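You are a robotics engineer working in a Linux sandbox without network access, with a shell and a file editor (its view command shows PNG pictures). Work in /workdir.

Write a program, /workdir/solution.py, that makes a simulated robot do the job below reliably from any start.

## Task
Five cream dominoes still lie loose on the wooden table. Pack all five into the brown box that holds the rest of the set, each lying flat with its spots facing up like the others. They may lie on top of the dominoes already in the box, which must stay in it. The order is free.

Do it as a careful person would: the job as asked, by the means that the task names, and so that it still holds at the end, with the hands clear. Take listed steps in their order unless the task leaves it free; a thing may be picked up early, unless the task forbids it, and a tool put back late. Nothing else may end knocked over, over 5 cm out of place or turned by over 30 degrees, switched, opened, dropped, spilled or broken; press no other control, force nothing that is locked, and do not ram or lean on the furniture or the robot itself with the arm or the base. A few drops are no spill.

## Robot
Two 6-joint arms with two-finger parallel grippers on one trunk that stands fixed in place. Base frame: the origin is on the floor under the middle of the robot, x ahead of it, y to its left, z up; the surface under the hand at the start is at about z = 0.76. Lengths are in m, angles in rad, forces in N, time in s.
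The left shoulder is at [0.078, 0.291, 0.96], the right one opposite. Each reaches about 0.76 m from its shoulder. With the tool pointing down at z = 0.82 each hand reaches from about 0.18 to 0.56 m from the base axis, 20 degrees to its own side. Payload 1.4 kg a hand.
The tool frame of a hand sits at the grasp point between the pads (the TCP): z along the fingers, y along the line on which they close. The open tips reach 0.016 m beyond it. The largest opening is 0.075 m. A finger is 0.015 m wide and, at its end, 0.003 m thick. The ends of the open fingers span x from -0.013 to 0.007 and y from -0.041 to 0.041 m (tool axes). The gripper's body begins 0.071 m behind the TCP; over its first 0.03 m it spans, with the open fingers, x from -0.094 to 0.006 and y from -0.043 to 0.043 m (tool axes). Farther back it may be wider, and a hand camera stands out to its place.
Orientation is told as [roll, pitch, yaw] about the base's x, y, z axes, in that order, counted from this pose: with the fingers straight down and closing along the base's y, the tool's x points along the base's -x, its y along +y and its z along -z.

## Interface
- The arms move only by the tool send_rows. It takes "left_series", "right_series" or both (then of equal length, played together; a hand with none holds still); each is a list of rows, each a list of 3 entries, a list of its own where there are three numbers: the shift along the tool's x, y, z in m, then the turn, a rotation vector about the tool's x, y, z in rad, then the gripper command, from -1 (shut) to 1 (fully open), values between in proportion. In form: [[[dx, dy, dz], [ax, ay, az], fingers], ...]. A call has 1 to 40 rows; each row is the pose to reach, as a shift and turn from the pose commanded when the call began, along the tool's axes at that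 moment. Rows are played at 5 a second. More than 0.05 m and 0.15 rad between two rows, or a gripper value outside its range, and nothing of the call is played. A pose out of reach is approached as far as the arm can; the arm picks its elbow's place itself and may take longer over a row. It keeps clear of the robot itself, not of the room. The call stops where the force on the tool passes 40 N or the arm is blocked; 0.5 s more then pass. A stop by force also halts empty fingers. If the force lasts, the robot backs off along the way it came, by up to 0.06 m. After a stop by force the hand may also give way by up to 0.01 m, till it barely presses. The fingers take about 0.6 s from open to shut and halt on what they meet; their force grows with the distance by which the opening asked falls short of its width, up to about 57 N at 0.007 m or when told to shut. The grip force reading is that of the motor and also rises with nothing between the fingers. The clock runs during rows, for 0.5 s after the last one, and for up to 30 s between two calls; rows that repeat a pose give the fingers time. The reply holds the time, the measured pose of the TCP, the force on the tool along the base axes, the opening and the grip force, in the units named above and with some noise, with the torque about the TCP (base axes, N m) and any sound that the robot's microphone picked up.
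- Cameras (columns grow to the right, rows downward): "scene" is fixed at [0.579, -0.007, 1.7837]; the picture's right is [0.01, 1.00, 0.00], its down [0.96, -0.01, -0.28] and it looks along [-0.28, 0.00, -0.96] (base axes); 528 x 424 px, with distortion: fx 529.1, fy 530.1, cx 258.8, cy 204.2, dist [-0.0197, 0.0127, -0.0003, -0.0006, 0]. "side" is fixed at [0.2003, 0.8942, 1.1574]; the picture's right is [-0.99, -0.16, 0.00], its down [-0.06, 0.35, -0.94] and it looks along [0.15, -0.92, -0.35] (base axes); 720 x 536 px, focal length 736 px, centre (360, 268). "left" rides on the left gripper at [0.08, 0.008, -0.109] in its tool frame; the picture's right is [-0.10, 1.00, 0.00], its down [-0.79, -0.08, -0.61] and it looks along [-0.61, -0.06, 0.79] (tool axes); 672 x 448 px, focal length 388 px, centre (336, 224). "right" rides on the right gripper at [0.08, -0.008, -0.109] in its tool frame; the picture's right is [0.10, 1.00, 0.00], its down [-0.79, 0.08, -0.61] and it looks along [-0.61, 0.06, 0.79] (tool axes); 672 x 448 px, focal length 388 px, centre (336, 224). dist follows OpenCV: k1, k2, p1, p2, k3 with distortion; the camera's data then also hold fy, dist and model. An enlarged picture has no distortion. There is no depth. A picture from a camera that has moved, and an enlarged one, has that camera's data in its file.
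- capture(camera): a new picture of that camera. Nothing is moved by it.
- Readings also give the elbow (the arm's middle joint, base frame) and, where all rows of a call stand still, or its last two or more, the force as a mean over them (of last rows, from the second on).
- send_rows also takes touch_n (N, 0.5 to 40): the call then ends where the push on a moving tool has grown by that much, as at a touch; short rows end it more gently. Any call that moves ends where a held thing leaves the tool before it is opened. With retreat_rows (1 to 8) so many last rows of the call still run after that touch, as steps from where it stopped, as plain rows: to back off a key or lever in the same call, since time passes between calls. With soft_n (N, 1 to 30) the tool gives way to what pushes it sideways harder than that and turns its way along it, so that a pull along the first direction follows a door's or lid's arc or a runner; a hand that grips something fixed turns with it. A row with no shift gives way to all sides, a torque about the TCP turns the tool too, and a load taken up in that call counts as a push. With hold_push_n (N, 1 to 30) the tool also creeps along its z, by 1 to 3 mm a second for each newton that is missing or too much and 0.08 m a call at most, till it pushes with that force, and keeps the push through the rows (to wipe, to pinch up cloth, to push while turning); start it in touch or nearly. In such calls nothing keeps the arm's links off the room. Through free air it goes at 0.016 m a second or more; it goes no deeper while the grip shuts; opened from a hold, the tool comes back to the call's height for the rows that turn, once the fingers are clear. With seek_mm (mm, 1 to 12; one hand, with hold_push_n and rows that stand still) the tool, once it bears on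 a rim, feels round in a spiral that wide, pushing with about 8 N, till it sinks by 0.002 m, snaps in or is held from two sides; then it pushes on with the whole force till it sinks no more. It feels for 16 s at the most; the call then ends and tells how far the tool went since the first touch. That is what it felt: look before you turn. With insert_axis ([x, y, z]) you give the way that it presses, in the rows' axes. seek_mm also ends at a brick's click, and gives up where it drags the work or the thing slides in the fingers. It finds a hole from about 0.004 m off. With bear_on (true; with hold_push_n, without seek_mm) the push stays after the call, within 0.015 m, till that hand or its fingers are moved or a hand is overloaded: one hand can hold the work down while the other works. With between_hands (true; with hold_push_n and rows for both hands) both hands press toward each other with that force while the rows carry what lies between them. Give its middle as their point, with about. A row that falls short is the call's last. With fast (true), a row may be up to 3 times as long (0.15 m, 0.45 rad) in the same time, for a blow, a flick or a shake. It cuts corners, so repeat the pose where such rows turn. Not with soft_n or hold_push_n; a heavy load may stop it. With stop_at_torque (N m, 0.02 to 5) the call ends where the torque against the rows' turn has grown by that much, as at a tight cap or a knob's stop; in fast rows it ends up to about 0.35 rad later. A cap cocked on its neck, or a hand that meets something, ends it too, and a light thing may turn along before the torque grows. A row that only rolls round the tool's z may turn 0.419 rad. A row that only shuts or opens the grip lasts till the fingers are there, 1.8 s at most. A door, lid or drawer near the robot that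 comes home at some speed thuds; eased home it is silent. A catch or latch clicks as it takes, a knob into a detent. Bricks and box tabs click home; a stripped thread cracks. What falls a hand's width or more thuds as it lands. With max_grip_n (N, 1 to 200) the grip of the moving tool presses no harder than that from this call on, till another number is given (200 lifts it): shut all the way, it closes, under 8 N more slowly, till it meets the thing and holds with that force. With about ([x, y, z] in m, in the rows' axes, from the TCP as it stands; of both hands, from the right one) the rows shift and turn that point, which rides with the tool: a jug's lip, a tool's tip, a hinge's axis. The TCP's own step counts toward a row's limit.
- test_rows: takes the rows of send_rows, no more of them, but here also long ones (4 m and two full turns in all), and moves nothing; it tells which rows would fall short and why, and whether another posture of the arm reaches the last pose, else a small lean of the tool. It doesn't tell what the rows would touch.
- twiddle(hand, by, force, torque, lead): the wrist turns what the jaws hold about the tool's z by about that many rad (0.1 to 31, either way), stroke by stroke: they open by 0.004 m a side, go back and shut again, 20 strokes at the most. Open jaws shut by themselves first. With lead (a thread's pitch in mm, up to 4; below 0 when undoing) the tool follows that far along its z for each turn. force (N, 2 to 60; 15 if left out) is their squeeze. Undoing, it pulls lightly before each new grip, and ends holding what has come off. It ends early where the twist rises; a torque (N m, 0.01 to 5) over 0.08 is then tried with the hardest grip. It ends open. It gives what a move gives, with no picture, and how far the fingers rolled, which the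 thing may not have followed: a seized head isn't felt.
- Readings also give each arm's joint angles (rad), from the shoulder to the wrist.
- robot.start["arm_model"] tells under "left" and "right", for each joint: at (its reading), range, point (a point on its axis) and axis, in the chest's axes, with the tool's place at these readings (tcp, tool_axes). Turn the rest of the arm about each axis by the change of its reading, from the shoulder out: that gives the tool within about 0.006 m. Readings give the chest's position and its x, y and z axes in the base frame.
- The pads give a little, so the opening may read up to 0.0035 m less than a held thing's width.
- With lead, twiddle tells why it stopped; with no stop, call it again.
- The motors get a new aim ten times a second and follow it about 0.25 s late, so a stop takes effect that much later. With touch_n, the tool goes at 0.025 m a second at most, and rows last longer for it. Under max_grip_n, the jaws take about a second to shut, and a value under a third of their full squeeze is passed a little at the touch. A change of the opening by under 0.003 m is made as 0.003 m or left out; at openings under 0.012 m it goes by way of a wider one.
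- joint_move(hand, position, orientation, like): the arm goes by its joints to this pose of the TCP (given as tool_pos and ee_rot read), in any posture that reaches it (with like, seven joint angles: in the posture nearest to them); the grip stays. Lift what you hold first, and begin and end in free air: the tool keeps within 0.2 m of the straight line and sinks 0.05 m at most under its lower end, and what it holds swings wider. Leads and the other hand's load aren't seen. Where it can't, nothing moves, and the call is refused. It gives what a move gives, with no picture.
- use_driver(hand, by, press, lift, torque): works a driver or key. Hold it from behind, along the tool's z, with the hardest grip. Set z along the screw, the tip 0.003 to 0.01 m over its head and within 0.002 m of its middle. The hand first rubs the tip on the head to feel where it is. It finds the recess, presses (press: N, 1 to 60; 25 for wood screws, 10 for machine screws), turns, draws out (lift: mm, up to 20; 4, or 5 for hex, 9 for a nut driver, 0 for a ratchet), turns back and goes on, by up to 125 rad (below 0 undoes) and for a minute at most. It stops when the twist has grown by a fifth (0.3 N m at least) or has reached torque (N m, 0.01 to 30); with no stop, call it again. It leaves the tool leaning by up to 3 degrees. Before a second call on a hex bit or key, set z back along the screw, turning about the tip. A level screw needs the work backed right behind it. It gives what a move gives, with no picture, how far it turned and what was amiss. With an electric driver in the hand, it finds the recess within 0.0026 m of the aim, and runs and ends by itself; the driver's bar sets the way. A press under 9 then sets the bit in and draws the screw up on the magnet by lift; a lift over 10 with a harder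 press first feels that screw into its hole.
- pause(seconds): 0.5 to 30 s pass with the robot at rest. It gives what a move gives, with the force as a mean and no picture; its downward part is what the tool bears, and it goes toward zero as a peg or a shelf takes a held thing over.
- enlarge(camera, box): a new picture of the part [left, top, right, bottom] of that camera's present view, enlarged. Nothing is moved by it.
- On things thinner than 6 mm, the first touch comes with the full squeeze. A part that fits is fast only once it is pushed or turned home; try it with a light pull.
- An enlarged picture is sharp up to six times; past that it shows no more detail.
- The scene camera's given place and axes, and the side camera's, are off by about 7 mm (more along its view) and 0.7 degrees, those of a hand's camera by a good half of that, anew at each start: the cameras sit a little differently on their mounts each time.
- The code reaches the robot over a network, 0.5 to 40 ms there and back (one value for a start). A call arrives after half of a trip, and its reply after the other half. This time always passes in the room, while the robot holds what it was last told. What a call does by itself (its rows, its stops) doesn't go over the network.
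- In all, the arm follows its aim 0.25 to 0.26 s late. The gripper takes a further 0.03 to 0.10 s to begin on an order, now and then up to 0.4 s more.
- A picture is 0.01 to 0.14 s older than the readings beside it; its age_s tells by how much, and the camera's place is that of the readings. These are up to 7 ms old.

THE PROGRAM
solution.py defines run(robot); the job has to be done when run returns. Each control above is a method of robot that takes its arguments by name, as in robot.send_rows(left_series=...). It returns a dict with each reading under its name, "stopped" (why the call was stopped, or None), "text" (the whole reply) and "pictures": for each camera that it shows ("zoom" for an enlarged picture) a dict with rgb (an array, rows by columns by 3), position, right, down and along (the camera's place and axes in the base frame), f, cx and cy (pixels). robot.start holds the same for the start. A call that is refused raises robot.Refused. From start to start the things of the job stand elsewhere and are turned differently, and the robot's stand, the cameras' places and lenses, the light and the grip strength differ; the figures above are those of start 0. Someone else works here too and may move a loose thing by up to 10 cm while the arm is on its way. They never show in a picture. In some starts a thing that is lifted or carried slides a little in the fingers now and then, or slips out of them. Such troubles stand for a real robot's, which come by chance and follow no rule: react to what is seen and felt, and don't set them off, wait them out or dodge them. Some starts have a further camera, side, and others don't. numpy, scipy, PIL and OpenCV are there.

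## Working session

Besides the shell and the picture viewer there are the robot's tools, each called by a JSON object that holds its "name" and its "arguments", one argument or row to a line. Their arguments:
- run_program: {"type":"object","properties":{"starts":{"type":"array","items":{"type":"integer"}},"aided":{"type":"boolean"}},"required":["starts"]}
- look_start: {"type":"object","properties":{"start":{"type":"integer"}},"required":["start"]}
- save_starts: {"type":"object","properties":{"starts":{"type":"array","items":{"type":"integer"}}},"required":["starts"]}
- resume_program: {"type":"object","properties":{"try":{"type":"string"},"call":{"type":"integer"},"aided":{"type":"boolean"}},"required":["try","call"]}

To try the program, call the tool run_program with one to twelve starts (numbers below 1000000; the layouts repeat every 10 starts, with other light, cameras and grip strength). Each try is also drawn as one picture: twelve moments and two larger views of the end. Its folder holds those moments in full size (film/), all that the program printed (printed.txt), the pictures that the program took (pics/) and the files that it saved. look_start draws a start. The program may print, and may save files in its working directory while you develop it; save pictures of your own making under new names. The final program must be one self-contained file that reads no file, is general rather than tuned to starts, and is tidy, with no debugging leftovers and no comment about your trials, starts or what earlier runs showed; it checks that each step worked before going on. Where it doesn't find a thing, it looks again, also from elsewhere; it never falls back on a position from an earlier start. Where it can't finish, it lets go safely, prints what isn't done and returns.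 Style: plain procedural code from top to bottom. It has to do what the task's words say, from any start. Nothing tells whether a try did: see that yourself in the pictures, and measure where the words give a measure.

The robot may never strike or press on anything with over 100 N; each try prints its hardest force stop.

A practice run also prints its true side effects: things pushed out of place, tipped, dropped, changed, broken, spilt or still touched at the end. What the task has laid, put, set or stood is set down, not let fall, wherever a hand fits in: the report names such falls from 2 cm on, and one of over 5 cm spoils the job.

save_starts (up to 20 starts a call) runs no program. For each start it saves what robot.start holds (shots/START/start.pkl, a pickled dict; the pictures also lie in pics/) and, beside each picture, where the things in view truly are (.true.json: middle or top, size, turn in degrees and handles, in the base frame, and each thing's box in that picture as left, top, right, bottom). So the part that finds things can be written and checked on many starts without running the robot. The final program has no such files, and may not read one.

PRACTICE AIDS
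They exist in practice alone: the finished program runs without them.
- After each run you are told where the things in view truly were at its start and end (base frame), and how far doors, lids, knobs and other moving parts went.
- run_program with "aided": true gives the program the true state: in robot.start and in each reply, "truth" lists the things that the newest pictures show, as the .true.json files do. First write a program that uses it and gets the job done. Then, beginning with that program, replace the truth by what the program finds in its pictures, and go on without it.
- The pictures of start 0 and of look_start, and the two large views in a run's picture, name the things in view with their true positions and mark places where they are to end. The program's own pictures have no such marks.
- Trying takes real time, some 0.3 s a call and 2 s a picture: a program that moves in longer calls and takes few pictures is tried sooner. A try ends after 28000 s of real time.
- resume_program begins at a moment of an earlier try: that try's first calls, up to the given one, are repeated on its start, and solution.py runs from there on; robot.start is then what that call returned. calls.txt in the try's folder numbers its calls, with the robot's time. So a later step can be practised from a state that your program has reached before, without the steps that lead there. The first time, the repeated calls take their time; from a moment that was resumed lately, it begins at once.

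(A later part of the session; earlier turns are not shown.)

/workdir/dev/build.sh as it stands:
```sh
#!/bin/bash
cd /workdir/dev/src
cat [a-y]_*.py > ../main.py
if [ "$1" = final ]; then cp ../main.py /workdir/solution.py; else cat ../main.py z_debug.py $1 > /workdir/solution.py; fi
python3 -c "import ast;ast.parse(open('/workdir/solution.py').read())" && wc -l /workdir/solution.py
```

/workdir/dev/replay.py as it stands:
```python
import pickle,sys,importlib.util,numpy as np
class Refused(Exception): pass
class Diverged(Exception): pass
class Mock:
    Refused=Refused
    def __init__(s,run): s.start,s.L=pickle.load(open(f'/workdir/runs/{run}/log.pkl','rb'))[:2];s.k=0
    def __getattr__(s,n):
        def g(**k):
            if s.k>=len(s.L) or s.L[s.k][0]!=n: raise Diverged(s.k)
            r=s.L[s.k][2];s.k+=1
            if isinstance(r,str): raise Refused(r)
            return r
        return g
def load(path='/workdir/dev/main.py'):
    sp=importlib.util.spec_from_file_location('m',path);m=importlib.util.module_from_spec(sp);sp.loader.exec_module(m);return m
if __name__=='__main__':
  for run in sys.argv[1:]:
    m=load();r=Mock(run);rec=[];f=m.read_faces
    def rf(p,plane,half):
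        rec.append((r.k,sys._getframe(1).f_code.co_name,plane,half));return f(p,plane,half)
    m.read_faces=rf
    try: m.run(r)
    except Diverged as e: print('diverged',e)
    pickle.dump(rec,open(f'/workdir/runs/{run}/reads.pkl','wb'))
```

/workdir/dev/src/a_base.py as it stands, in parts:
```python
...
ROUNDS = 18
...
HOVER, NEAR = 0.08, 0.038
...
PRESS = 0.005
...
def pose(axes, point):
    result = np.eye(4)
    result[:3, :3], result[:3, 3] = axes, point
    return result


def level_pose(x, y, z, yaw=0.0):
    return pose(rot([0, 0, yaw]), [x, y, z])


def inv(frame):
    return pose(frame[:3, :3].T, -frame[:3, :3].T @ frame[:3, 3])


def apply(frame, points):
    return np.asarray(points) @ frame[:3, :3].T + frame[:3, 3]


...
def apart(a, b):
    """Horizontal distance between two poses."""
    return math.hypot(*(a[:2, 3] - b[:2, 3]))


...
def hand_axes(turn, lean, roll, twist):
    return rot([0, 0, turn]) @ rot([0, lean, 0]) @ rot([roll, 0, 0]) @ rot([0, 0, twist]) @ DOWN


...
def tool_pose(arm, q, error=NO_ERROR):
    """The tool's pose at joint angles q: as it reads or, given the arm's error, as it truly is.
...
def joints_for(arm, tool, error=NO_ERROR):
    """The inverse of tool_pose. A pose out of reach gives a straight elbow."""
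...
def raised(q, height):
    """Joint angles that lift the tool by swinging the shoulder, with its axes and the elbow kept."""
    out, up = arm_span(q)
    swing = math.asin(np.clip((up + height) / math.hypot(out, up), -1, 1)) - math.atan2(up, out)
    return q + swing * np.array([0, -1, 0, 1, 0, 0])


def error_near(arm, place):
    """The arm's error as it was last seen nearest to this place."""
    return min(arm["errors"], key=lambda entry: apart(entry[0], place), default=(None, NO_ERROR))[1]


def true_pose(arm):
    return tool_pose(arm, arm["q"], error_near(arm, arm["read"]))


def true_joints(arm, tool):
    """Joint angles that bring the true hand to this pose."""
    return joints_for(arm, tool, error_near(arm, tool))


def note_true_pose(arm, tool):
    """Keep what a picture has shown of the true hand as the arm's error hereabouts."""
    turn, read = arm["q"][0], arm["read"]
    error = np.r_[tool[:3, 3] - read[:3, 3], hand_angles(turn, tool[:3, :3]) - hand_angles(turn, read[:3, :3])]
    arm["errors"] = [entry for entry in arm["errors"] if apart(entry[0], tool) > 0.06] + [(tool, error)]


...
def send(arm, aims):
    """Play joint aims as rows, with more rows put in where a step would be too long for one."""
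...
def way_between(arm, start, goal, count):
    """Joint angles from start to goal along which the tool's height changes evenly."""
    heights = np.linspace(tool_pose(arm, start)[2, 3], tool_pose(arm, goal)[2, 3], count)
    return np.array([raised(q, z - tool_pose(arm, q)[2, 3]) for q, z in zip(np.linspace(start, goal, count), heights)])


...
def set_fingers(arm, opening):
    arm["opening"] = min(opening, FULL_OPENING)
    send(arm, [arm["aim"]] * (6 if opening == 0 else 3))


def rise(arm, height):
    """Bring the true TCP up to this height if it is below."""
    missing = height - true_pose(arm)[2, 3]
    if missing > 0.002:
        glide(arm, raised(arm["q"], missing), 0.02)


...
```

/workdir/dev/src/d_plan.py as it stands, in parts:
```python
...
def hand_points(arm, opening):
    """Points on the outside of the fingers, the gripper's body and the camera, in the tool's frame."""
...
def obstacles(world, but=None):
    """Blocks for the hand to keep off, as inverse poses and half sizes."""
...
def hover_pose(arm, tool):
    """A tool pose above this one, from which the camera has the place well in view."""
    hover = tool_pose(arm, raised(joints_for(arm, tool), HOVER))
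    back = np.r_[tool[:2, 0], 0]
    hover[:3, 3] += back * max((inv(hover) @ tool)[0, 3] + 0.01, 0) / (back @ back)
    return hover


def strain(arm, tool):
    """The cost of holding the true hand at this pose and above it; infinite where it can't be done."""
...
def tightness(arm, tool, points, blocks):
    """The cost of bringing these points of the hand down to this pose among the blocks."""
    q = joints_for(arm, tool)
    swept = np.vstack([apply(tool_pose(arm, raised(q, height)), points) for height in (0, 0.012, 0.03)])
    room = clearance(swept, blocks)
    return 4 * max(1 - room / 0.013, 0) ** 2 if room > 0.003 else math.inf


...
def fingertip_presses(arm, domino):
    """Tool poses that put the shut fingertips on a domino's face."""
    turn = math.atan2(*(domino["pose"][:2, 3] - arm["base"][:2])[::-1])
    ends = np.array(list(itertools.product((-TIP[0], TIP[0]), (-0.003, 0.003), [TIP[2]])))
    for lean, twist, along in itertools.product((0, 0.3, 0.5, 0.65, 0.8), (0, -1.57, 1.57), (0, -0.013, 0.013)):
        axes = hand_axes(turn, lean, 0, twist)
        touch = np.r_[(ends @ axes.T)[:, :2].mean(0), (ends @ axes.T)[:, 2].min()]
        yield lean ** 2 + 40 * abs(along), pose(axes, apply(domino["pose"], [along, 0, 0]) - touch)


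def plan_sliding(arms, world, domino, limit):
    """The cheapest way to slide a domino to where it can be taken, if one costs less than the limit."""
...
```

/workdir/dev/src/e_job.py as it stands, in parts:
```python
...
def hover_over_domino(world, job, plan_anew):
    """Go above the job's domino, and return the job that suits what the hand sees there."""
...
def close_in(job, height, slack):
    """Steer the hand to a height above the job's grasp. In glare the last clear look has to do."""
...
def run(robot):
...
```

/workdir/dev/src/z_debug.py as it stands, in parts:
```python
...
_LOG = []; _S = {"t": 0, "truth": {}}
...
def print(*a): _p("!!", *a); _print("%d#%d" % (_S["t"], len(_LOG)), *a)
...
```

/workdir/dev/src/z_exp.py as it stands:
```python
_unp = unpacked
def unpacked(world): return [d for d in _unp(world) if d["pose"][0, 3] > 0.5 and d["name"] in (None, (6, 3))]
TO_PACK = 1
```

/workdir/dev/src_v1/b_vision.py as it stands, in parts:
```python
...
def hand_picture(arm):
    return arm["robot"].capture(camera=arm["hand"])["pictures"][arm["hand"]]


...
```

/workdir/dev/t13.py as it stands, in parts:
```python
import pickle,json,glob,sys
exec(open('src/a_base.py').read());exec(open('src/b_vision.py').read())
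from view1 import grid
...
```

```bash
cd /workdir/runs; cat 010_start3/trace.txt | cut -c1-250; for s in 4 6 1; do echo; grep -E "look_at |plan_|!!" 010_start$s/trace.txt | cut -c1-200; done
```

```text
[  3.4 #4] calibrate_mount left [  74.8    6.5 -102.2] calls 4
[ 13.8 #12] calibrate_mount right [  80.1   -3.6 -108. ] calls 6
[ 18.9 #21] survey box (396 -13 784.0 y-51 t0.0) faces 20 loose [((9, 9), '(373 -356 770.0 y163 t0.0)'), ((9, 6), '(466 -338 770.0 y162 t0.0)'), ((6, 3), '(647 -4 770.0 y172 t0.0)'), ((8, 1), '(281 303 770.0 y-173 t0.0)'), ((8, 3), '(366 317 770.0 y-
[ 26.9 #23] look_in_box True err [-6.1 13.  -1.9] [ 1.2 -1.5  0.4] bend 1.04 tipz 877.4 checked 18 ours []
[ 41.1 #27] look_in_box True err [-9.5  5.3 -0.3] [-0.2 -2.4 -4.1] bend 1.14 tipz 879.6 checked 19 ours []
[ 48.5 #29] plan_packing none
[ 48.5 #29] plan_sliding none cpu 0.0
[ 48.5 #29] !! Not done: only 0 of 1 dominoes are seen packed.
[ 48.5 #29] end

[ 50.3 #33] plan_packing right (6, 3) c3.1 w0.025 open 0.049 pitch 35 grasp (-9 0 8.8 y180 t145.0) slot (413 108 794.0 y57 t0.0) tip 0.00 gap 0.016 c0.1 cpu 0.1
[ 57.3 #35] look_at (6, 3) there (628 -122 770.0 y-6 t0.0) tool-in-dom [-83.8  -3.5  74.7] err [-23.2   6.   -2.4] [-0.8 -0.4  0.2] bend 1.08
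[ 57.3 #35] plan_packing right (6, 3) c3.6 w0.025 open 0.049 pitch 35 grasp (-9 0 8.8 y180 t145.0) slot (413 108 794.0 y57 t0.0) tip 0.00 gap 0.016 c0.1 cpu 0.1
[ 61.7 #38] look_at (6, 3) there (628 -122 770.0 y-6 t0.0) tool-in-dom [-9.4 -3.9 30.9] err [-23.1   4.9  -0.8] [-0.8 -0.3 -0.1] bend 0.51
[ 66.6 #43] look_at (6, 3) in glare (628 -122 770.0 y-6 t0.0) tool-in-dom [-4.3 -0.2 -7.4] err [-23.1   4.9  -0.8] [-0.8 -0.3 -0.1] bend 0.52
[ 97.3 #65] !! All five dominoes are packed.

[ 51.0 #33] plan_packing right (6, 3) c2.5 w0.025 open 0.049 pitch 30 grasp (7 -0 9.1 y-0 t150.0) slot (436 44 794.0 y-107 t0.0) tip 0.00 gap 0.016 c0.3 cpu 0.1
[ 58.1 #35] look_at (6, 3) there (605 -79 770.0 y-172 t0.0) tool-in-dom [64.5  0.1 66.7] err [ 7.3  1.9 -7.9] [ 2.9 -0.1  3.4] bend 1.22
[ 58.1 #35] plan_packing right (6, 3) c2.5 w0.025 open 0.049 pitch 30 grasp (7 -0 9.1 y-0 t150.0) slot (436 44 794.0 y-107 t0.0) tip 0.00 gap 0.016 c0.3 cpu 0.0
[ 61.1 #37] look_at (6, 3) there (605 -79 770.0 y-172 t0.0) tool-in-dom [13.4  1.1 32.4] err [ 6.3  3.8 -7.2] [2.8 0.2 3.5] bend 0.92
[ 68.1 #44] look_at (6, 3) in glare (605 -79 770.0 y-172 t0.0) tool-in-dom [ 7.6 -0.2 -8.9] err [ 6.3  3.8 -7.2] [2.8 0.2 3.5] bend 0.90
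[ 74.0 #51] look_at (6, 3) in glare (605 -79 770.0 y-172 t0.0) tool-in-dom [ 3.3 -0.2 -7.7] err [ 6.3  3.8 -7.2] [2.8 0.2 3.5] bend 0.90
[107.8 #75] !! All five dominoes are packed.

[ 49.5 #30] plan_packing left (6, 3) c4.7 w0.025 open 0.049 pitch 35 grasp (-9 0 8.8 y180 t145.0) slot (430 109 794.0 y42 t0.0) tip 0.00 gap 0.016 c0.6 cpu 0.1
[ 58.7 #33] look_at (6, 3) there (590 -15 770.0 y-18 t0.0) tool-in-dom [-73.6   8.1  70.6] err [-10.5   7.8  -3.4] [-0.6 -1.2 -0.8] bend 1.02
[ 58.7 #33] plan_packing left (6, 3) c5.1 w0.025 open 0.049 pitch 35 grasp (-19 0 8.8 y180 t145.0) slot (430 109 794.0 y42 t0.0) tip 0.00 gap 0.016 c0.6 cpu 0.0
[ 61.6 #35] look_at (6, 3) there (590 -15 770.0 y-18 t0.0) tool-in-dom [-21.1   1.7  31.9] err [-10.7   7.2  -2.5] [-0.4 -1.4 -1. ] bend 0.57
[ 67.6 #41] look_at (6, 3) in glare (590 -15 770.0 y-18 t0.0) tool-in-dom [-15.7   0.7  -7.9] err [-10.7   7.2  -2.5] [-0.4 -1.4 -1. ] bend 0.56
[ 95.4 #62] !! All five dominoes are packed.
```

```bash
cd /workdir/dev; cat > t17.py <<'E'
import replay,numpy as np,math,pickle
m=replay.load();r=replay.Mock('010_start3')
W={}
f=m.plan_packing
def g(arms,w,*a): W['w']=w;W['arms']=arms;raise replay.Diverged('ok')
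m.plan_packing=g
try: m.run(r)
except replay.Diverged as e: print('div',e)
m.plan_packing=f
w,arms=W['w'],W['arms'];np.set_printoptions(precision=2,suppress=True,linewidth=200)
for a in arms: a['robot']=None
pickle.dump((w,arms),open('w3.pkl','wb'))
d=[x for x in w['loose'] if x['name']==(6,3)][0]
for arm in arms:
    print(arm['base'],m.apart(d['pose'],m.level_pose(*arm['base'])))
    turn=math.atan2(*(d["pose"][:2, 3] - arm["base"][:2])[::-1])
    for lean in (0.5,0.65,0.8,0.9,1.0,1.1):
      for twist in (0,1.57,-1.57):
        axes=m.hand_axes(turn,lean,0,twist);tool=m.pose(axes,d['pose'][:3,3]-axes@[0,0,0.016])
        q=m.true_joints(arm,tool);pts=m.apply(tool,m.hand_points(arm,0))
        print(lean,twist,m.joints_for(arm,tool),q,m.true_joints(arm,m.hover_pose(arm,tool)),round(m.strain(arm,tool),2),round(m.tightness(arm,tool,m.hand_points(arm,0),m.obstacles(w,d)),2),'low body %.3f'%pts[-27-144:,2].min())
E
python3 t17.py
```

```text
div ok
[0.06 0.3  0.96] 0.6607621668253789
0.5 0 [-0.48  1.55  0.    1.85 -0.    0.  ] [-0.49  1.55  0.    1.83  0.02  0.01] [-0.5   1.39  0.    1.99  0.01  0.02] inf inf low body 0.792
0.5 1.57 [-0.42  1.53  0.    1.88  0.03  1.52] [-0.44  1.52  0.    1.86  0.05  1.53] [-0.45  1.36  0.    2.02  0.04  1.53] inf inf low body 0.813
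0.5 -1.57 [-0.54  1.53  0.    1.88 -0.03 -1.52] [-0.55  1.52  0.    1.86 -0.01 -1.51] [-0.56  1.36  0.    2.01 -0.01 -1.5 ] inf inf low body 0.813
0.65 0 [-0.48  1.59  0.    1.97  0.   -0.  ] [-0.49  1.58  0.    1.95  0.02  0.01] [-0.5   1.42  0.    2.11  0.01  0.01] inf inf low body 0.773
0.65 1.57 [-0.42  1.55  0.    2.    0.03  1.52] [-0.44  1.55  0.    1.98  0.05  1.53] [-0.45  1.39  0.    2.14  0.04  1.54] inf inf low body 0.800
0.65 -1.57 [-0.53  1.55  0.    2.   -0.03 -1.52] [-0.55  1.55  0.    1.98 -0.02 -1.52] [-0.56  1.39  0.    2.14 -0.02 -1.51] inf inf low body 0.800
0.8 0 [-0.48  1.62  0.    2.08  0.    0.  ] [-0.49  1.61  0.    2.07  0.01  0.  ] [-0.5   1.46  0.    2.22  0.01  0.01] inf inf low body 0.755
0.8 1.57 [-0.42  1.58  0.    2.12  0.04  1.53] [-0.44  1.58  0.    2.1   0.05  1.54] [-0.45  1.42  0.    2.26  0.05  1.54] inf inf low body 0.786
0.8 -1.57 [-0.53  1.58  0.    2.12 -0.04 -1.53] [-0.55  1.58  0.    2.1  -0.03 -1.53] [-0.56  1.42  0.    2.26 -0.03 -1.52] inf inf low body 0.786
0.9 0 [-0.48  1.65  0.    2.16  0.   -0.  ] [-0.49  1.64  0.    2.14  0.01  0.  ] [-0.5   1.48  0.    2.3   0.    0.01] inf inf low body 0.743
0.9 1.57 [-0.42  1.61  0.    2.19  0.04  1.54] [-0.44  1.6   0.    2.18  0.06  1.54] [-0.45  1.44  0.    2.34  0.05  1.55] inf inf low body 0.777
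0.9 -1.57 [-0.53  1.61  0.    2.19 -0.04 -1.54] [-0.55  1.6   0.    2.18 -0.03 -1.53] [-0.56  1.44  0.    2.34 -0.04 -1.53] inf inf low body 0.777
1.0 0 [-0.48  1.67  0.    2.23  0.   -0.  ] [-0.49  1.66  0.    2.22  0.01  0.  ] [-0.51  1.5   0.    2.38  0.    0.01] inf inf low body 0.731
1.0 1.57 [-0.42  1.63  0.    2.27  0.05  1.54] [-0.44  1.62  0.    2.26  0.06  1.54] [-0.45  1.47  0.    2.41  0.05  1.55] inf inf low body 0.767
1.0 -1.57 [-0.53  1.63  0.    2.27 -0.05 -1.54] [-0.55  1.62  0.    2.26 -0.03 -1.54] [-0.56  1.47  0.    2.41 -0.04 -1.53] inf inf low body 0.767
1.1 0 [-0.48  1.7   0.    2.3   0.   -0.  ] [-0.49  1.69  0.    2.29  0.01 -0.  ] [-0.51  1.53  0.    2.45  0.    0.  ] inf inf low body 0.719
1.1 1.57 [-0.42  1.66  0.    2.35  0.05  1.55] [-0.44  1.65  0.    2.33  0.06  1.55] [-0.45  1.49  0.    2.49  0.05  1.55] inf inf low body 0.758
1.1 -1.57 [-0.53  1.66  0.    2.35 -0.05 -1.55] [-0.55  1.65  0.    2.33 -0.04 -1.55] [-0.56  1.49  0.    2.49 -0.05 -1.54] inf inf low body 0.758
[ 0.06 -0.3   0.96] 0.6573541086534527
0.5 0 [ 0.47  1.55  0.    1.85  0.   -0.  ] [0.45 1.55 0.   1.85 0.03 0.09] [0.44 1.4  0.   2.   0.03 0.09] inf inf low body 0.792
0.5 1.57 [0.53 1.53 0.   1.88 0.03 1.52] [0.5  1.52 0.   1.88 0.06 1.61] [0.49 1.37 0.   2.04 0.05 1.62] inf 0.61 low body 0.813
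0.5 -1.57 [ 0.41  1.53  0.    1.88 -0.03 -1.52] [ 0.39  1.53  0.    1.87  0.   -1.43] [ 0.38  1.38  0.    2.03 -0.   -1.42] inf 0.78 low body 0.813
0.65 0 [ 0.47  1.59  0.    1.97  0.   -0.  ] [0.45 1.59 0.   1.97 0.03 0.08] [0.44 1.43 0.   2.12 0.03 0.09] inf inf low body 0.773
0.65 1.57 [0.52 1.55 0.   2.   0.03 1.52] [0.5  1.55 0.   2.01 0.06 1.61] [0.49 1.39 0.   2.16 0.06 1.62] inf 2.27 low body 0.800
0.65 -1.57 [ 0.41  1.55  0.    2.   -0.03 -1.52] [ 0.39  1.56  0.    2.   -0.01 -1.44] [ 0.38  1.41  0.    2.15 -0.01 -1.43] inf 2.18 low body 0.800
0.8 0 [ 0.47  1.62  0.    2.08 -0.    0.  ] [0.45 1.62 0.   2.08 0.03 0.08] [0.44 1.47 0.   2.24 0.02 0.09] inf inf low body 0.755
0.8 1.57 [0.52 1.58 0.   2.12 0.04 1.53] [0.5  1.58 0.   2.12 0.07 1.62] [0.49 1.43 0.   2.28 0.06 1.63] inf inf low body 0.786
0.8 -1.57 [ 0.41  1.58  0.    2.12 -0.04 -1.53] [ 0.39  1.59  0.    2.11 -0.01 -1.45] [ 0.38  1.44  0.    2.26 -0.02 -1.44] inf inf low body 0.786
0.9 0 [ 0.47  1.65  0.    2.16 -0.   -0.  ] [0.45 1.65 0.   2.16 0.03 0.08] [0.44 1.49 0.   2.31 0.02 0.09] inf inf low body 0.743
0.9 1.57 [0.52 1.61 0.   2.19 0.04 1.54] [0.5  1.6  0.   2.2  0.07 1.62] [0.49 1.45 0.   2.36 0.06 1.63] inf inf low body 0.777
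0.9 -1.57 [ 0.41  1.61  0.    2.19 -0.04 -1.54] [ 0.39  1.61  0.    2.19 -0.02 -1.45] [ 0.38  1.46  0.    2.34 -0.03 -1.45] inf inf low body 0.777
1.0 0 [ 0.47  1.67  0.    2.23 -0.    0.  ] [0.45 1.67 0.   2.23 0.03 0.08] [0.44 1.52 0.   2.39 0.02 0.09] inf inf low body 0.731
1.0 1.57 [0.52 1.63 0.   2.27 0.05 1.54] [0.5  1.63 0.   2.28 0.07 1.62] [0.49 1.47 0.   2.43 0.06 1.63] inf 1.28 low body 0.767
1.0 -1.57 [ 0.41  1.63  0.    2.27 -0.05 -1.54] [ 0.39  1.64  0.    2.27 -0.02 -1.46] [ 0.38  1.48  0.    2.42 -0.03 -1.45] inf inf low body 0.767
1.1 0 [ 0.47  1.7   0.    2.3  -0.   -0.  ] [0.45 1.7  0.   2.31 0.03 0.08] [0.44 1.54 0.   2.46 0.02 0.08] inf inf low body 0.719
1.1 1.57 [0.52 1.66 0.   2.34 0.05 1.55] [0.5  1.65 0.   2.35 0.07 1.63] [0.49 1.5  0.   2.51 0.06 1.63] inf 0 low body 0.758
1.1 -1.57 [ 0.41  1.66  0.    2.34 -0.05 -1.55] [ 0.4   1.66  0.    2.34 -0.02 -1.47] [ 0.38  1.51  0.    2.49 -0.04 -1.46] inf inf low body 0.758
```

```bash
cd /workdir/dev; sed -i 's/axes = hand_axes(turn, lean, 0, twist)$/axes = hand_axes(turn, -lean, 0, twist)/' src/d_plan.py src/e_job.py; grep -n "hand_axes(turn, -\?lean" src/*.py; ./build.sh z_exp.py; sed -i 's/m.hand_axes(turn,lean/m.hand_axes(turn,-lean/' t17.py; cat >> t17.py <<'E'
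import time;t=time.time();j=m.plan_sliding(arms,w,d,math.inf);print(time.time()-t,j and (j['cost'],j['arm']['hand'],j['shift'][:2,3],j['grasp']))
E
python3 t17.py
```

```text
src/a_base.py:117:def hand_axes(turn, lean, roll, twist):
src/a_base.py:151:        axes = hand_axes(turn, lean, roll, twist)
src/d_plan.py:171:        axes = hand_axes(turn, -lean, 0, twist)
src/e_job.py:11:        axes = hand_axes(turn, -lean, 0, twist)
1308 /workdir/solution.py
div ok
[0.06 0.3  0.96] 0.6607621668253789
0.5 0 [-0.48  1.47  0.    0.93  0.    0.  ] [-0.5   1.47  0.    0.91  0.04  0.01] [-0.5   1.32  0.    1.06  0.04  0.01] inf 0 low body 0.821
0.5 1.57 [-0.4   1.5   0.    0.9  -0.04  1.5 ] [-0.42  1.5   0.    0.88  0.    1.52] [-0.44  1.35  0.    1.03  0.01  1.53] inf 0 low body 0.813
0.5 -1.57 [-0.55  1.5   0.    0.9   0.04 -1.5 ] [-0.57  1.51  0.    0.87  0.07 -1.49] [-0.56  1.35  0.    1.03  0.07 -1.51] inf 0 low body 0.813
0.65 0 [-0.48  1.49  0.    0.76  0.    0.  ] [-0.5   1.5   0.    0.73  0.04  0.01] [-0.5   0.9   0.85  0.48  0.04  0.01] inf 0 low body 0.802
0.65 1.57 [-0.4   1.22  0.67  0.37 -0.05  1.51] [-0.42  1.25  0.59  0.39 -0.01  1.52] [-0.44  1.09  0.6   0.54  0.    1.53] 1.03 0 low body 0.800
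0.65 -1.57 [-0.56  1.22  0.67  0.37  0.05 -1.51] [-0.58  1.28  0.56  0.4   0.09 -1.5 ] [-0.56  1.1   0.58  0.55  0.08 -1.51] 1.18 1.13 low body 0.800
0.8 0 [-0.48  1.21  0.66  0.23 -0.    0.  ] [-0.5   1.25  0.57  0.25  0.04  0.01] [-0.51  0.69  1.3   0.08  0.05  0.01] 0.37 0 low body 0.781
0.8 1.57 [-0.39  1.13  0.95  0.02 -0.06  1.51] [-0.42  1.16  0.89  0.03 -0.02  1.52] [-0.44  0.99  0.9   0.19 -0.    1.54] 0.8 0 low body 0.786
0.8 -1.57 [-0.56  1.13  0.95  0.02  0.06 -1.51] [-0.58  1.18  0.87  0.04  0.1  -1.5 ] [-0.56  1.    0.88  0.2   0.09 -1.52] 0.78 inf low body 0.786
0.9 0 [-0.48  1.14  0.88 -0.01 -0.   -0.  ] [-0.5   1.17  0.8   0.    0.04  0.01] [-0.51  0.59  1.56 -0.17  0.05  0.01] 0.01 0 low body 0.768
0.9 1.57 [-0.39  1.12  1.08 -0.19 -0.07  1.52] [-0.42  1.14  1.03 -0.19 -0.02  1.53] [-0.44  0.96  1.03 -0.01 -0.01  1.54] 0.82 0 low body 0.777
0.9 -1.57 [-0.56  1.12  1.08 -0.19  0.07 -1.52] [-0.58  1.16  1.   -0.17  0.11 -1.51] [-0.57  0.98  1.01 -0.    0.09 -1.52] 0.81 inf low body 0.777
1.0 0 [-0.48  1.1   1.03 -0.23 -0.   -0.  ] [-0.5   1.14  0.97 -0.22  0.05  0.01] [-0.51  0.5   1.8  -0.42  0.05  0.01] 0.01 0 low body 0.751
1.0 1.57 [-0.39  1.12  1.17 -0.39 -0.07  1.52] [-0.42  1.15  1.12 -0.39 -0.02  1.53] [-0.44  0.96  1.13 -0.21 -0.01  1.54] 0.84 0 low body 0.768
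1.0 -1.57 [-0.56  1.12  1.17 -0.39  0.07 -1.52] [-0.59  1.16  1.09 -0.37  0.12 -1.52] [-0.57  0.98  1.1  -0.2   0.1  -1.53] 0.84 inf low body 0.768
1.1 0 [-0.48  1.09  1.15 -0.44 -0.   -0.  ] [-0.5   1.13  1.08 -0.43  0.05  0.  ] [-0.52  0.41  2.06 -0.7   0.06  0.01] 0.01 0 low body 0.735
1.1 1.57 [-0.39  1.15  1.23 -0.58 -0.08  1.53] [-0.42  1.17  1.18 -0.57 -0.03  1.53] [-0.44  0.98  1.19 -0.39 -0.01  1.54] 0.87 2.32 low body 0.758
1.1 -1.57 [-0.57  1.15  1.23 -0.58  0.08 -1.53] [-0.59  1.19  1.15 -0.56  0.12 -1.53] [-0.57  1.    1.17 -0.38  0.11 -1.54] 0.88 inf low body 0.758
[ 0.06 -0.3   0.96] 0.6573541086534527
0.5 0 [ 0.47  1.47  0.    0.93 -0.   -0.  ] [0.45 1.47 0.   0.93 0.05 0.09] [0.44 1.32 0.   1.09 0.05 0.09] inf 0 low body 0.824
0.5 1.57 [ 0.54  1.5   0.    0.9  -0.04  1.5 ] [0.52 1.5  0.   0.9  0.02 1.6 ] [0.5  1.35 0.   1.06 0.03 1.61] inf 0 low body 0.813
0.5 -1.57 [ 0.39  1.5   0.    0.9   0.04 -1.5 ] [ 0.36  1.5   0.    0.9   0.09 -1.41] [ 0.38  1.35  0.    1.06  0.08 -1.42] inf 0 low body 0.813
0.65 0 [0.47 1.49 0.   0.76 0.   0.  ] [0.45 1.49 0.   0.76 0.05 0.09] [0.44 0.88 0.88 0.5  0.06 0.09] inf 0.02 low body 0.803
0.65 1.57 [ 0.55  1.2   0.71  0.35 -0.05  1.51] [0.52 1.21 0.68 0.37 0.01 1.6 ] [0.5  1.04 0.68 0.53 0.02 1.61] 0.95 0 low body 0.800
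0.65 -1.57 [ 0.39  1.2   0.71  0.35  0.05 -1.51] [ 0.36  1.27  0.56  0.43  0.11 -1.41] [ 0.38  1.1   0.57  0.59  0.1  -1.43] 0.96 0 low body 0.800
0.8 0 [0.47 1.19 0.7  0.21 0.   0.  ] [0.44 1.23 0.62 0.26 0.06 0.09] [0.44 0.68 1.33 0.1  0.06 0.09] 0.15 1.19 low body 0.782
0.8 1.57 [ 0.55  1.12  0.98  0.01 -0.06  1.51] [0.52 1.13 0.96 0.02 0.   1.6 ] [0.5  0.95 0.96 0.19 0.02 1.62] 0.96 0 low body 0.786
0.8 -1.57 [ 0.38  1.12  0.98  0.01  0.06 -1.51] [ 0.36  1.16  0.88  0.07  0.12 -1.42] [ 0.37  0.99  0.89  0.23  0.11 -1.43] 0.61 0 low body 0.786
0.9 0 [ 0.47  1.12  0.91 -0.03  0.    0.  ] [0.44 1.15 0.84 0.01 0.06 0.09] [ 0.44  0.57  1.58 -0.14  0.06  0.09] 0.03 1.14 low body 0.767
0.9 1.57 [ 0.55  1.1   1.1  -0.2  -0.07  1.52] [ 0.52  1.11  1.08 -0.19 -0.    1.61] [ 0.5   0.93  1.09 -0.01  0.01  1.62] 0.98 0.97 low body 0.777
0.9 -1.57 [ 0.38  1.1   1.1  -0.2   0.07 -1.52] [ 0.35  1.14  1.02 -0.15  0.13 -1.43] [ 0.37  0.96  1.02  0.03  0.12 -1.44] 0.64 0.98 low body 0.777
1.0 0 [ 0.47  1.09  1.06 -0.24 -0.   -0.  ] [ 0.44  1.11  1.   -0.21  0.06  0.08] [ 0.43  0.48  1.82 -0.4   0.07  0.09] 0.03 1.21 low body 0.750
1.0 1.57 [ 0.55  1.11  1.19 -0.4  -0.07  1.52] [ 0.52  1.12  1.18 -0.39 -0.01  1.61] [ 0.5   0.93  1.18 -0.21  0.01  1.62] 1.0 inf low body 0.768
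1.0 -1.57 [ 0.38  1.11  1.19 -0.4   0.07 -1.52] [ 0.35  1.14  1.12 -0.35  0.14 -1.44] [ 0.37  0.95  1.12 -0.17  0.12 -1.45] 0.68 inf low body 0.768
1.1 0 [ 0.47  1.08  1.17 -0.45  0.   -0.  ] [ 0.44  1.1   1.12 -0.42  0.06  0.08] [ 0.43  0.39  2.08 -0.67  0.07  0.09] 0.03 1.46 low body 0.733
1.1 1.57 [ 0.56  1.14  1.26 -0.59 -0.08  1.53] [ 0.52  1.15  1.24 -0.58 -0.01  1.62] [ 0.5   0.95  1.24 -0.39  0.01  1.62] 1.03 inf low body 0.758
1.1 -1.57 [ 0.38  1.14  1.26 -0.59  0.08 -1.53] [ 0.35  1.16  1.19 -0.54  0.15 -1.45] [ 0.37  0.97  1.19 -0.35  0.13 -1.45] 0.72 inf low body 0.758
2.195734739303589 (np.float64(5.509831686129962), 'left', array([-0.04,  0.08]), array([[ 0.66, -0.33, -0.68,  0.01],
       [-0.23, -0.94,  0.24, -0.  ],
       [-0.72, -0.  , -0.7 ,  0.02],
       [ 0.  ,  0.  ,  0.  ,  1.  ]]))
```

```bash
cd /workdir/dev; python3 - <<'E'
p='src/d_plan.py';s=open(p).read()
s=s.replace('''    for lean, twist, along in itertools.product((0, 0.3, 0.5, 0.65, 0.8), (0, -1.57, 1.57), (0, -0.013, 0.013)):
''','''    postures = [(0, 0), (0.3, 0), *itertools.product((0, 0.3, 0.5, 0.65, 0.8), (-1.57, 1.57))]
    for (lean, twist), along in itertools.product(postures, (0, -0.013, 0.013)):
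''')
open(p,'w').write(s)
E
./build.sh z_exp.py; python3 t17.py | tail -4
```

```text
1309 /workdir/solution.py
1.9656288623809814 (np.float64(5.829791475812982), 'right', array([-0.04,  0.08]), array([[ 0.57, -0.57, -0.59,  0.01],
       [-0.82, -0.4 , -0.41,  0.01],
       [-0.  ,  0.72, -0.7 ,  0.01],
       [ 0.  ,  0.  ,  0.  ,  1.  ]]))
```

{"name": "run_program", "arguments": {
  "starts": [3,13]
}}

```text
start 3: the program ran to its end; ended at 139 s after 79 calls; force stops 0; side effects: none; picture: runs/011_start3/film.png
truly, at the start (base frame, m): double nine domino middle [0.383, -0.364, 0.765], turned 163.0 degrees; domino box top [0.404, -0.019, 0.764], turned -51.0 degrees; nine six domino middle [0.476, -0.345, 0.765], turned -17.0 degrees; six three domino middle [0.656, -0.008, 0.765], turned -8.0 degrees; eight three domino middle [0.374, 0.312, 0.765], turned 92.0 degrees; eight one domino middle [0.289, 0.297, 0.765], turned 8.0 degrees; double five domino middle [0.349, 0.075, 0.779], turned -51.0 degrees; five one domino middle [0.375, 0.097, 0.769], turned -51.0 degrees; double one domino middle [0.349, 0.076, 0.769], turned -51.0 degrees; seven blank domino middle [0.323, 0.054, 0.779], turned -51.0 degrees; four two domino middle [0.323, 0.054, 0.769], turned -51.0 degrees; four blank domino middle [0.383, 0.034, 0.779], turned -51.0 degrees; three blank domino middle [0.41, 0.055, 0.769], turned -51.0 degrees; five four domino middle [0.383, 0.033, 0.769], turned -51.0 degrees; seven six domino middle [0.296, 0.032, 0.779], turned -51.0 degrees; four three domino middle [0.356, 0.012, 0.779], turned -51.0 degrees
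truly, at the end (base frame, m): double nine domino middle [0.383, -0.364, 0.765], turned 163.0 degrees; domino box top [0.404, -0.019, 0.764], turned -51.0 degrees; nine six domino middle [0.476, -0.345, 0.765], turned -17.0 degrees; six three domino middle [0.459, -0.114, 0.789], turned -51.0 degrees; eight three domino middle [0.374, 0.312, 0.765], turned 92.0 degrees; eight one domino middle [0.289, 0.297, 0.765], turned 8.0 degrees
139#79 All five dominoes are packed.

start 13: the program ran to its end; ended at 222 s after 132 calls; force stops 0; side effects: none; picture: runs/011_start13/film.png
truly, at the start (base frame, m): double nine domino middle [0.383, -0.364, 0.765], turned 163.0 degrees; domino box top [0.404, -0.019, 0.764], turned -51.0 degrees; nine six domino middle [0.476, -0.345, 0.765], turned -17.0 degrees; six three domino middle [0.656, -0.008, 0.765], turned -8.0 degrees; eight three domino middle [0.374, 0.312, 0.765], turned 92.0 degrees; eight one domino middle [0.289, 0.297, 0.765], turned 8.0 degrees; nine seven domino middle [0.433, -0.135, 0.779], turned -51.0 degrees; seven two domino middle [0.398, -0.094, 0.779], turned -51.0 degrees; double five domino middle [0.349, 0.075, 0.779], turned -51.0 degrees; seven blank domino middle [0.323, 0.054, 0.779], turned -51.0 degrees; double seven domino middle [0.432, -0.135, 0.769], turned -51.0 degrees; nine eight domino middle [0.398, -0.093, 0.769], turned -51.0 degrees; seven six domino middle [0.296, 0.032, 0.779], turned -51.0 degrees; double one domino middle [0.349, 0.076, 0.769], turned -51.0 degrees; nine four domino middle [0.459, -0.114, 0.779], turned -51.0 degrees; four two domino middle [0.323, 0.054, 0.769], turned -51.0 degrees
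truly, at the end (base frame, m): double nine domino middle [0.383, -0.364, 0.765], turned 163.0 degrees; domino box top [0.404, -0.019, 0.764], turned -51.0 degrees; nine six domino middle [0.476, -0.345, 0.765], turned -17.0 degrees; six three domino middle [0.459, -0.114, 0.789], turned -51.0 degrees; eight three domino middle [0.374, 0.312, 0.765], turned 92.0 degrees; eight one domino middle [0.289, 0.297, 0.765], turned 8.0 degrees
102#71 Setback: the hand does not get to where it should
220#132 All five dominoes are packed.
```

```bash
cd /workdir/runs; for s in 3 13; do echo; grep -E "look_at |plan_|!!|survey" 011_start$s/trace.txt | cut -c1-230; done
```

```text
[ 19.0 #21] survey box (396 -13 784.0 y-51 t0.0) faces 20 loose [((9, 9), '(373 -356 770.0 y163 t0.0)'), ((9, 6), '(466 -338 770.0 y162 t0.0)'), ((6, 3), '(647 -4 770.0 y172 t0.0)'), ((8, 1), '(281 303 770.0 y-173 t0.0)'), ((8, 3)
[ 48.5 #29] plan_packing none
[ 48.5 #29] plan_sliding right (6, 3) c4.6 lean 46 q [ 20.4  66.4  50.3   4.    7.  -81.4] shift [-45.   77.9] cpu 1.9
[ 60.0 #32] look_at (6, 3) there (647 -4 770.0 y172 t0.0) tool-in-dom [12.7 -7.5 82.5] err [-9.2  3.4  0.8] [-0.3 -1.7 -3.8] bend 0.89
[ 60.0 #32] plan_sliding right (6, 3) c6.7 lean 37 q [ 21.   72.4  32.2  24.8   5.2 -81.6] shift [-45.  -77.9] cpu 1.4
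[ 65.2 #35] look_at (6, 3) there (647 -4 770.0 y172 t0.0) tool-in-dom [ 5.2 -8.1 21.6] err [-9.4  6.   1.2] [-0.2 -1.6 -3.6] bend 0.56
[ 77.3 #38] look_at (6, 3) moved (625 -53 770.0 y172 t0.0) tool-in-dom [28.4 27.5 24.3] err [-9.6  5.9 -0.2] [-0.5 -1.5 -3.7] bend 1.19
[ 87.6 #45] survey box (396 -13 784.0 y-51 t0.0) faces 20 loose [((9, 9), '(373 -356 770.0 y163 t0.0)'), ((9, 6), '(466 -338 770.0 y162 t0.0)'), ((6, 3), '(625 -53 770.0 y172 t0.0)'), ((8, 1), '(281 303 770.0 y-173 t0.0)'), ((8, 3
[ 87.6 #45] plan_packing right (6, 3) c4.9 w0.025 open 0.049 pitch 40 grasp (10 -0 8.4 y-0 t140.0) slot (450 -108 794.0 y129 t0.0) tip 0.00 gap 0.016 c1.0 cpu 0.1
[ 96.6 #47] look_at (6, 3) in glare (625 -53 770.0 y172 t0.0) tool-in-dom [85.8  7.3 70.8] err [-9.6  5.9 -0.2] [-0.5 -1.5 -3.7] bend 1.08
[100.6 #50] look_at (6, 3) there (625 -53 770.0 y172 t0.0) tool-in-dom [107.   51.2  86.7] err [-12.8   7.3   0. ] [-0.3 -1.9 -3.7] bend 0.69
[100.6 #50] plan_packing right (6, 3) c4.9 w0.025 open 0.049 pitch 40 grasp (10 -0 8.4 y-0 t140.0) slot (450 -108 794.0 y129 t0.0) tip 0.00 gap 0.016 c1.0 cpu 0.1
[103.6 #52] look_at (6, 3) in glare (625 -53 770.0 y172 t0.0) tool-in-dom [86.3  7.4 71. ] err [-12.8   7.3   0. ] [-0.3 -1.9 -3.7] bend 1.08
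[103.6 #52] plan_packing right (6, 3) c4.9 w0.025 open 0.049 pitch 40 grasp (10 -0 8.4 y-0 t140.0) slot (450 -108 794.0 y129 t0.0) tip 0.00 gap 0.016 c1.0 cpu 0.1
[106.9 #54] look_at (6, 3) in glare (625 -53 770.0 y172 t0.0) tool-in-dom [ 9.4  2.9 31.5] err [-9.6  5.9 -0.2] [-0.5 -1.5 -3.7] bend 0.58
[113.7 #61] look_at (6, 3) in glare (625 -53 770.0 y172 t0.0) tool-in-dom [ 5.1 -0.  -6.8] err [-9.6  5.9 -0.2] [-0.5 -1.5 -3.7] bend 0.58
[139.1 #79] survey box (396 -13 784.0 y-51 t0.0) faces 20 loose [((9, 9), '(373 -356 770.0 y163 t0.0)'), ((9, 6), '(466 -338 770.0 y162 t0.0)'), ((8, 1), '(281 303 770.0 y-173 t0.0)'), ((8, 3), '(366 317 770.0 y-89 t0.0)')]
[139.1 #79] !! All five dominoes are packed.

[ 19.1 #22] survey box (404 -30 784.0 y-51 t0.0) faces 18 loose [((9, 9), '(385 -373 770.0 y163 t0.0)'), ((9, 6), '(478 -354 770.0 y-17 t0.0)'), ((6, 3), '(657 -18 770.0 y-8 t0.0)'), ((8, 1), '(290 285 770.0 y-172 t0.0)'), ((8, 3)
[ 57.5 #33] plan_packing none
[ 57.5 #33] plan_sliding left (6, 3) c4.7 lean 46 q [-23.8  66.4  51.    1.9  -1.5  86.4] shift [-77.9  45. ] cpu 2.0
[ 69.4 #36] look_at (6, 3) there (657 -18 770.0 y-8 t0.0) tool-in-dom [-11.6 -12.4  81.6] err [ 1.3  0.1 -6.5] [ 1.4 -1.5  0.1] bend 0.89
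[ 69.4 #36] plan_sliding left (6, 3) c4.7 lean 46 q [-23.9  66.5  49.8   2.8  -1.4  87. ] shift [-77.9  45. ] cpu 1.1
[ 77.8 #43] look_at (6, 3) there (657 -18 770.0 y-8 t0.0) tool-in-dom [-10.9  -6.   18.7] err [-5.3  1.  -6.6] [ 1.2 -0.6  1.2] bend 0.88
[ 84.1 #50] look_at (6, 3) there (657 -18 770.0 y-8 t0.0) tool-in-dom [ 1.8 -9.6 29.2] err [-5.3 -0.3 -4.1] [ 1.  -0.5  1.1] bend 0.79
[ 90.4 #57] look_at (6, 3) there (657 -18 770.0 y-8 t0.0) tool-in-dom [ 1.9 -7.8 29.4] err [-5.9  0.2 -3.4] [ 1.  -0.7  1.1] bend 0.79
[ 96.4 #64] look_at (6, 3) there (657 -18 770.0 y-8 t0.0) tool-in-dom [ 2.9 -8.8 28.9] err [-2.8 -2.4 -4.1] [ 1.  -0.9  0.7] bend 0.79
[102.4 #71] look_at (6, 3) there (657 -18 770.0 y-8 t0.0) tool-in-dom [ 4.  -8.6 29.1] err [-0.6 -3.4 -3. ] [ 1.1 -1.   0.4] bend 0.82
[102.4 #71] !! Setback: the hand does not get to where it should
[112.1 #78] survey box (404 -30 784.0 y-51 t0.0) faces 18 loose [((9, 9), '(385 -373 770.0 y163 t0.0)'), ((9, 6), '(478 -354 770.0 y-17 t0.0)'), ((6, 3), '(655 -15 770.0 y172 t0.0)'), ((8, 1), '(290 285 770.0 y-172 t0.0)'), ((8, 3
[112.1 #78] plan_packing none
[112.1 #78] plan_sliding right (6, 3) c5.9 lean 46 q [ 21.4  67.1  48.8   5.3   4.9 -82.6] shift [-45.   77.9] cpu 2.1
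[124.8 #81] look_at (6, 3) there (655 -15 770.0 y172 t0.0) tool-in-dom [ 11.3 -13.9  85.9] err [  0.8 -11.5   0.5] [-0.4 -2.  -4.3] bend 0.86
[124.8 #81] plan_sliding right (6, 3) c8.2 lean 37 q [30.7 70.3 36.7 22.5 -1.1 90.2] shift [-30. -52.] cpu 1.4
[137.0 #84] look_at (6, 3) there (655 -15 770.0 y172 t0.0) tool-in-dom [ 2.3 21.1 85.7] err [ -4.2 -13.5  -0.6] [-0.2 -1.7 -4.4] bend 0.64
[137.0 #84] plan_sliding right (6, 3) c8.6 lean 37 q [30.7 72.1 32.9 24.4 -1.3 90.3] shift [-30. -52.] cpu 1.4
[141.2 #86] look_at (6, 3) there (655 -15 770.0 y172 t0.0) tool-in-dom [-1.   8.3 21.2] err [ -4.2 -14.2  -0.7] [-0.2 -1.6 -4.5] bend 0.60
[153.2 #89] look_at (6, 3) gone (655 -15 770.0 y172 t0.0) tool-in-dom [20.6 63.4 28.7] err [ -4.2 -14.2  -0.7] [-0.2 -1.6 -4.5] bend 1.07
[168.4 #97] survey box (404 -30 784.0 y-51 t0.0) faces 18 loose [((9, 9), '(385 -373 770.0 y163 t0.0)'), ((9, 6), '(478 -354 770.0 y-17 t0.0)'), ((6, 3), '(640 -48 770.0 y174 t0.0)'), ((8, 1), '(290 285 770.0 y-172 t0.0)'), ((8, 3
[168.4 #97] plan_packing right (6, 3) c7.2 w0.025 open 0.049 pitch 40 grasp (20 -0 8.4 y-0 t140.0) slot (461 -123 794.0 y129 t0.0) tip 0.00 gap 0.016 c1.0 cpu 0.1
[168.4 #97] plan_sliding none cpu 1.7
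[179.8 #100] look_at (6, 3) in glare (640 -48 770.0 y174 t0.0) tool-in-dom [92.2  8.  73.3] err [ -4.2 -14.2  -0.7] [-0.2 -1.6 -4.5] bend 1.00
[183.6 #103] look_at (6, 3) there (640 -48 770.0 y174 t0.0) tool-in-dom [99.8 62.2 87.2] err [-1.8 -6.3 -0.6] [-0.8 -2.1 -4.4] bend 0.67
[183.6 #103] plan_packing right (6, 3) c7.2 w0.025 open 0.049 pitch 40 grasp (20 -0 8.4 y-0 t140.0) slot (461 -123 794.0 y129 t0.0) tip 0.00 gap 0.016 c1.0 cpu 0.0
[186.3 #105] look_at (6, 3) in glare (640 -48 770.0 y174 t0.0) tool-in-dom [95.2  6.8 70. ] err [-1.8 -6.3 -0.6] [-0.8 -2.1 -4.4] bend 1.03
[186.3 #105] plan_packing right (6, 3) c7.2 w0.025 open 0.049 pitch 40 grasp (20 -0 8.4 y-0 t140.0) slot (461 -123 794.0 y129 t0.0) tip 0.00 gap 0.016 c1.0 cpu 0.0
[189.9 #107] look_at (6, 3) in glare (640 -48 770.0 y174 t0.0) tool-in-dom [20.3  1.9 30.5] err [ -4.2 -14.2  -0.7] [-0.2 -1.6 -4.5] bend 0.45
[194.7 #112] look_at (6, 3) in glare (640 -48 770.0 y174 t0.0) tool-in-dom [14.3  0.1 -8.5] err [ -4.2 -14.2  -0.7] [-0.2 -1.6 -4.5] bend 0.42
[220.9 #132] survey box (404 -30 784.0 y-51 t0.0) faces 18 loose [((9, 9), '(385 -373 770.0 y163 t0.0)'), ((9, 6), '(478 -354 770.0 y-17 t0.0)'), ((8, 1), '(290 285 770.0 y-172 t0.0)'), ((8, 3), '(375 299 770.0 y-88 t0.0)')]
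[220.9 #132] !! All five dominoes are packed.
```

```bash
cd /workdir/dev; cat > ed.py <<'E'
def sub(path,old,new):
    path='/workdir/dev/src/'+{'A':'a_base.py','B':'b_vision.py','C':'c_survey.py','D':'d_plan.py','E':'e_job.py','Z':'z_debug.py'}[path]
    s=open(path).read();assert s.count(old)==1,(path,old,s.count(old));open(path,'w').write(s.replace(old,new))
E
python3 - <<'E'
from ed import sub
sub('A','''def note_true_pose(arm, tool):
    """Keep what a picture has shown of the true hand as the arm's error hereabouts."""''','''def note_true_pose(arm, tool, place):
    """Keep what a picture of a place has shown of the true hand, as the arm's error there."""''')
sub('A','''if apart(entry[0], tool) > 0.06] + [(tool, error)]''','''if apart(entry[0], place) > 0.06] + [(place.copy(), error)]''')
sub('C','''note_true_pose(arm, domino["pose"] @ inv(seen) @ tool)''','''note_true_pose(arm, domino["pose"] @ inv(seen) @ tool, domino["pose"])''')
sub('C','''note_true_pose(arm, correction @ tool)''','''note_true_pose(arm, correction @ tool, place)''')
sub('E','''    job = hover_over_domino(world, job, lambda: plan_sliding([arm], world, domino, math.inf))
    close_in(job, NEAR / 2, 0.003)
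    set_fingers(arm, 0)
    tool = domino["pose"] @ job["grasp"]
''','''    tool = domino["pose"] @ job["grasp"]
    hover_over_domino(world, job, lambda: job if np.allclose(domino["pose"] @ job["grasp"], tool) and strain(arm, tool) < math.inf else None)
    set_fingers(arm, 0)
    close_in(job, NEAR / 2, 0.003)
''')
E
cat > src/z_exp2.py <<'E'
_unp = unpacked
def unpacked(world): return [d for d in _unp(world) if d["pose"][0, 3] > 0.5 and d["name"] in (None, (6, 3))]
TO_PACK = 1; ROUNDS = 1
def slide_one(world, job):
    arm, domino = job["arm"], job["domino"]
    tool = domino["pose"] @ job["grasp"]
    hover_over_domino(world, job, lambda: job)
    set_fingers(arm, 0)
    close_in(job, NEAR / 2, 0.003)
    start, end = (raised(true_joints(arm, place), -PRESS) for place in (tool, job["shift"] @ tool))
    sag = (arm["lead_up"] + arm["lead_down"]) / 2
    def rep():
        r = _LOG[-1][2]; hand_picture(arm)
        print("tip", apply(true_pose(arm), [0,0,0.016]) * 1000, "aim", apply(tool_pose(arm, arm["aim"] - sag, error_near(arm, tool)), [0,0,0.016]) * 1000, r[arm["hand"] + "_ft_force"])
    send(arm, list(way_between(arm, arm["q"], start, 8) + sag)); rep()
    way = way_between(arm, start, end, 24) + sag
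    for k in range(0, 24, 4):
        send(arm, list(way[k:k + 4])); rep()
    rise(arm, 0.82)
E
./build.sh z_exp2.py
```

```text
1325 /workdir/solution.py
```

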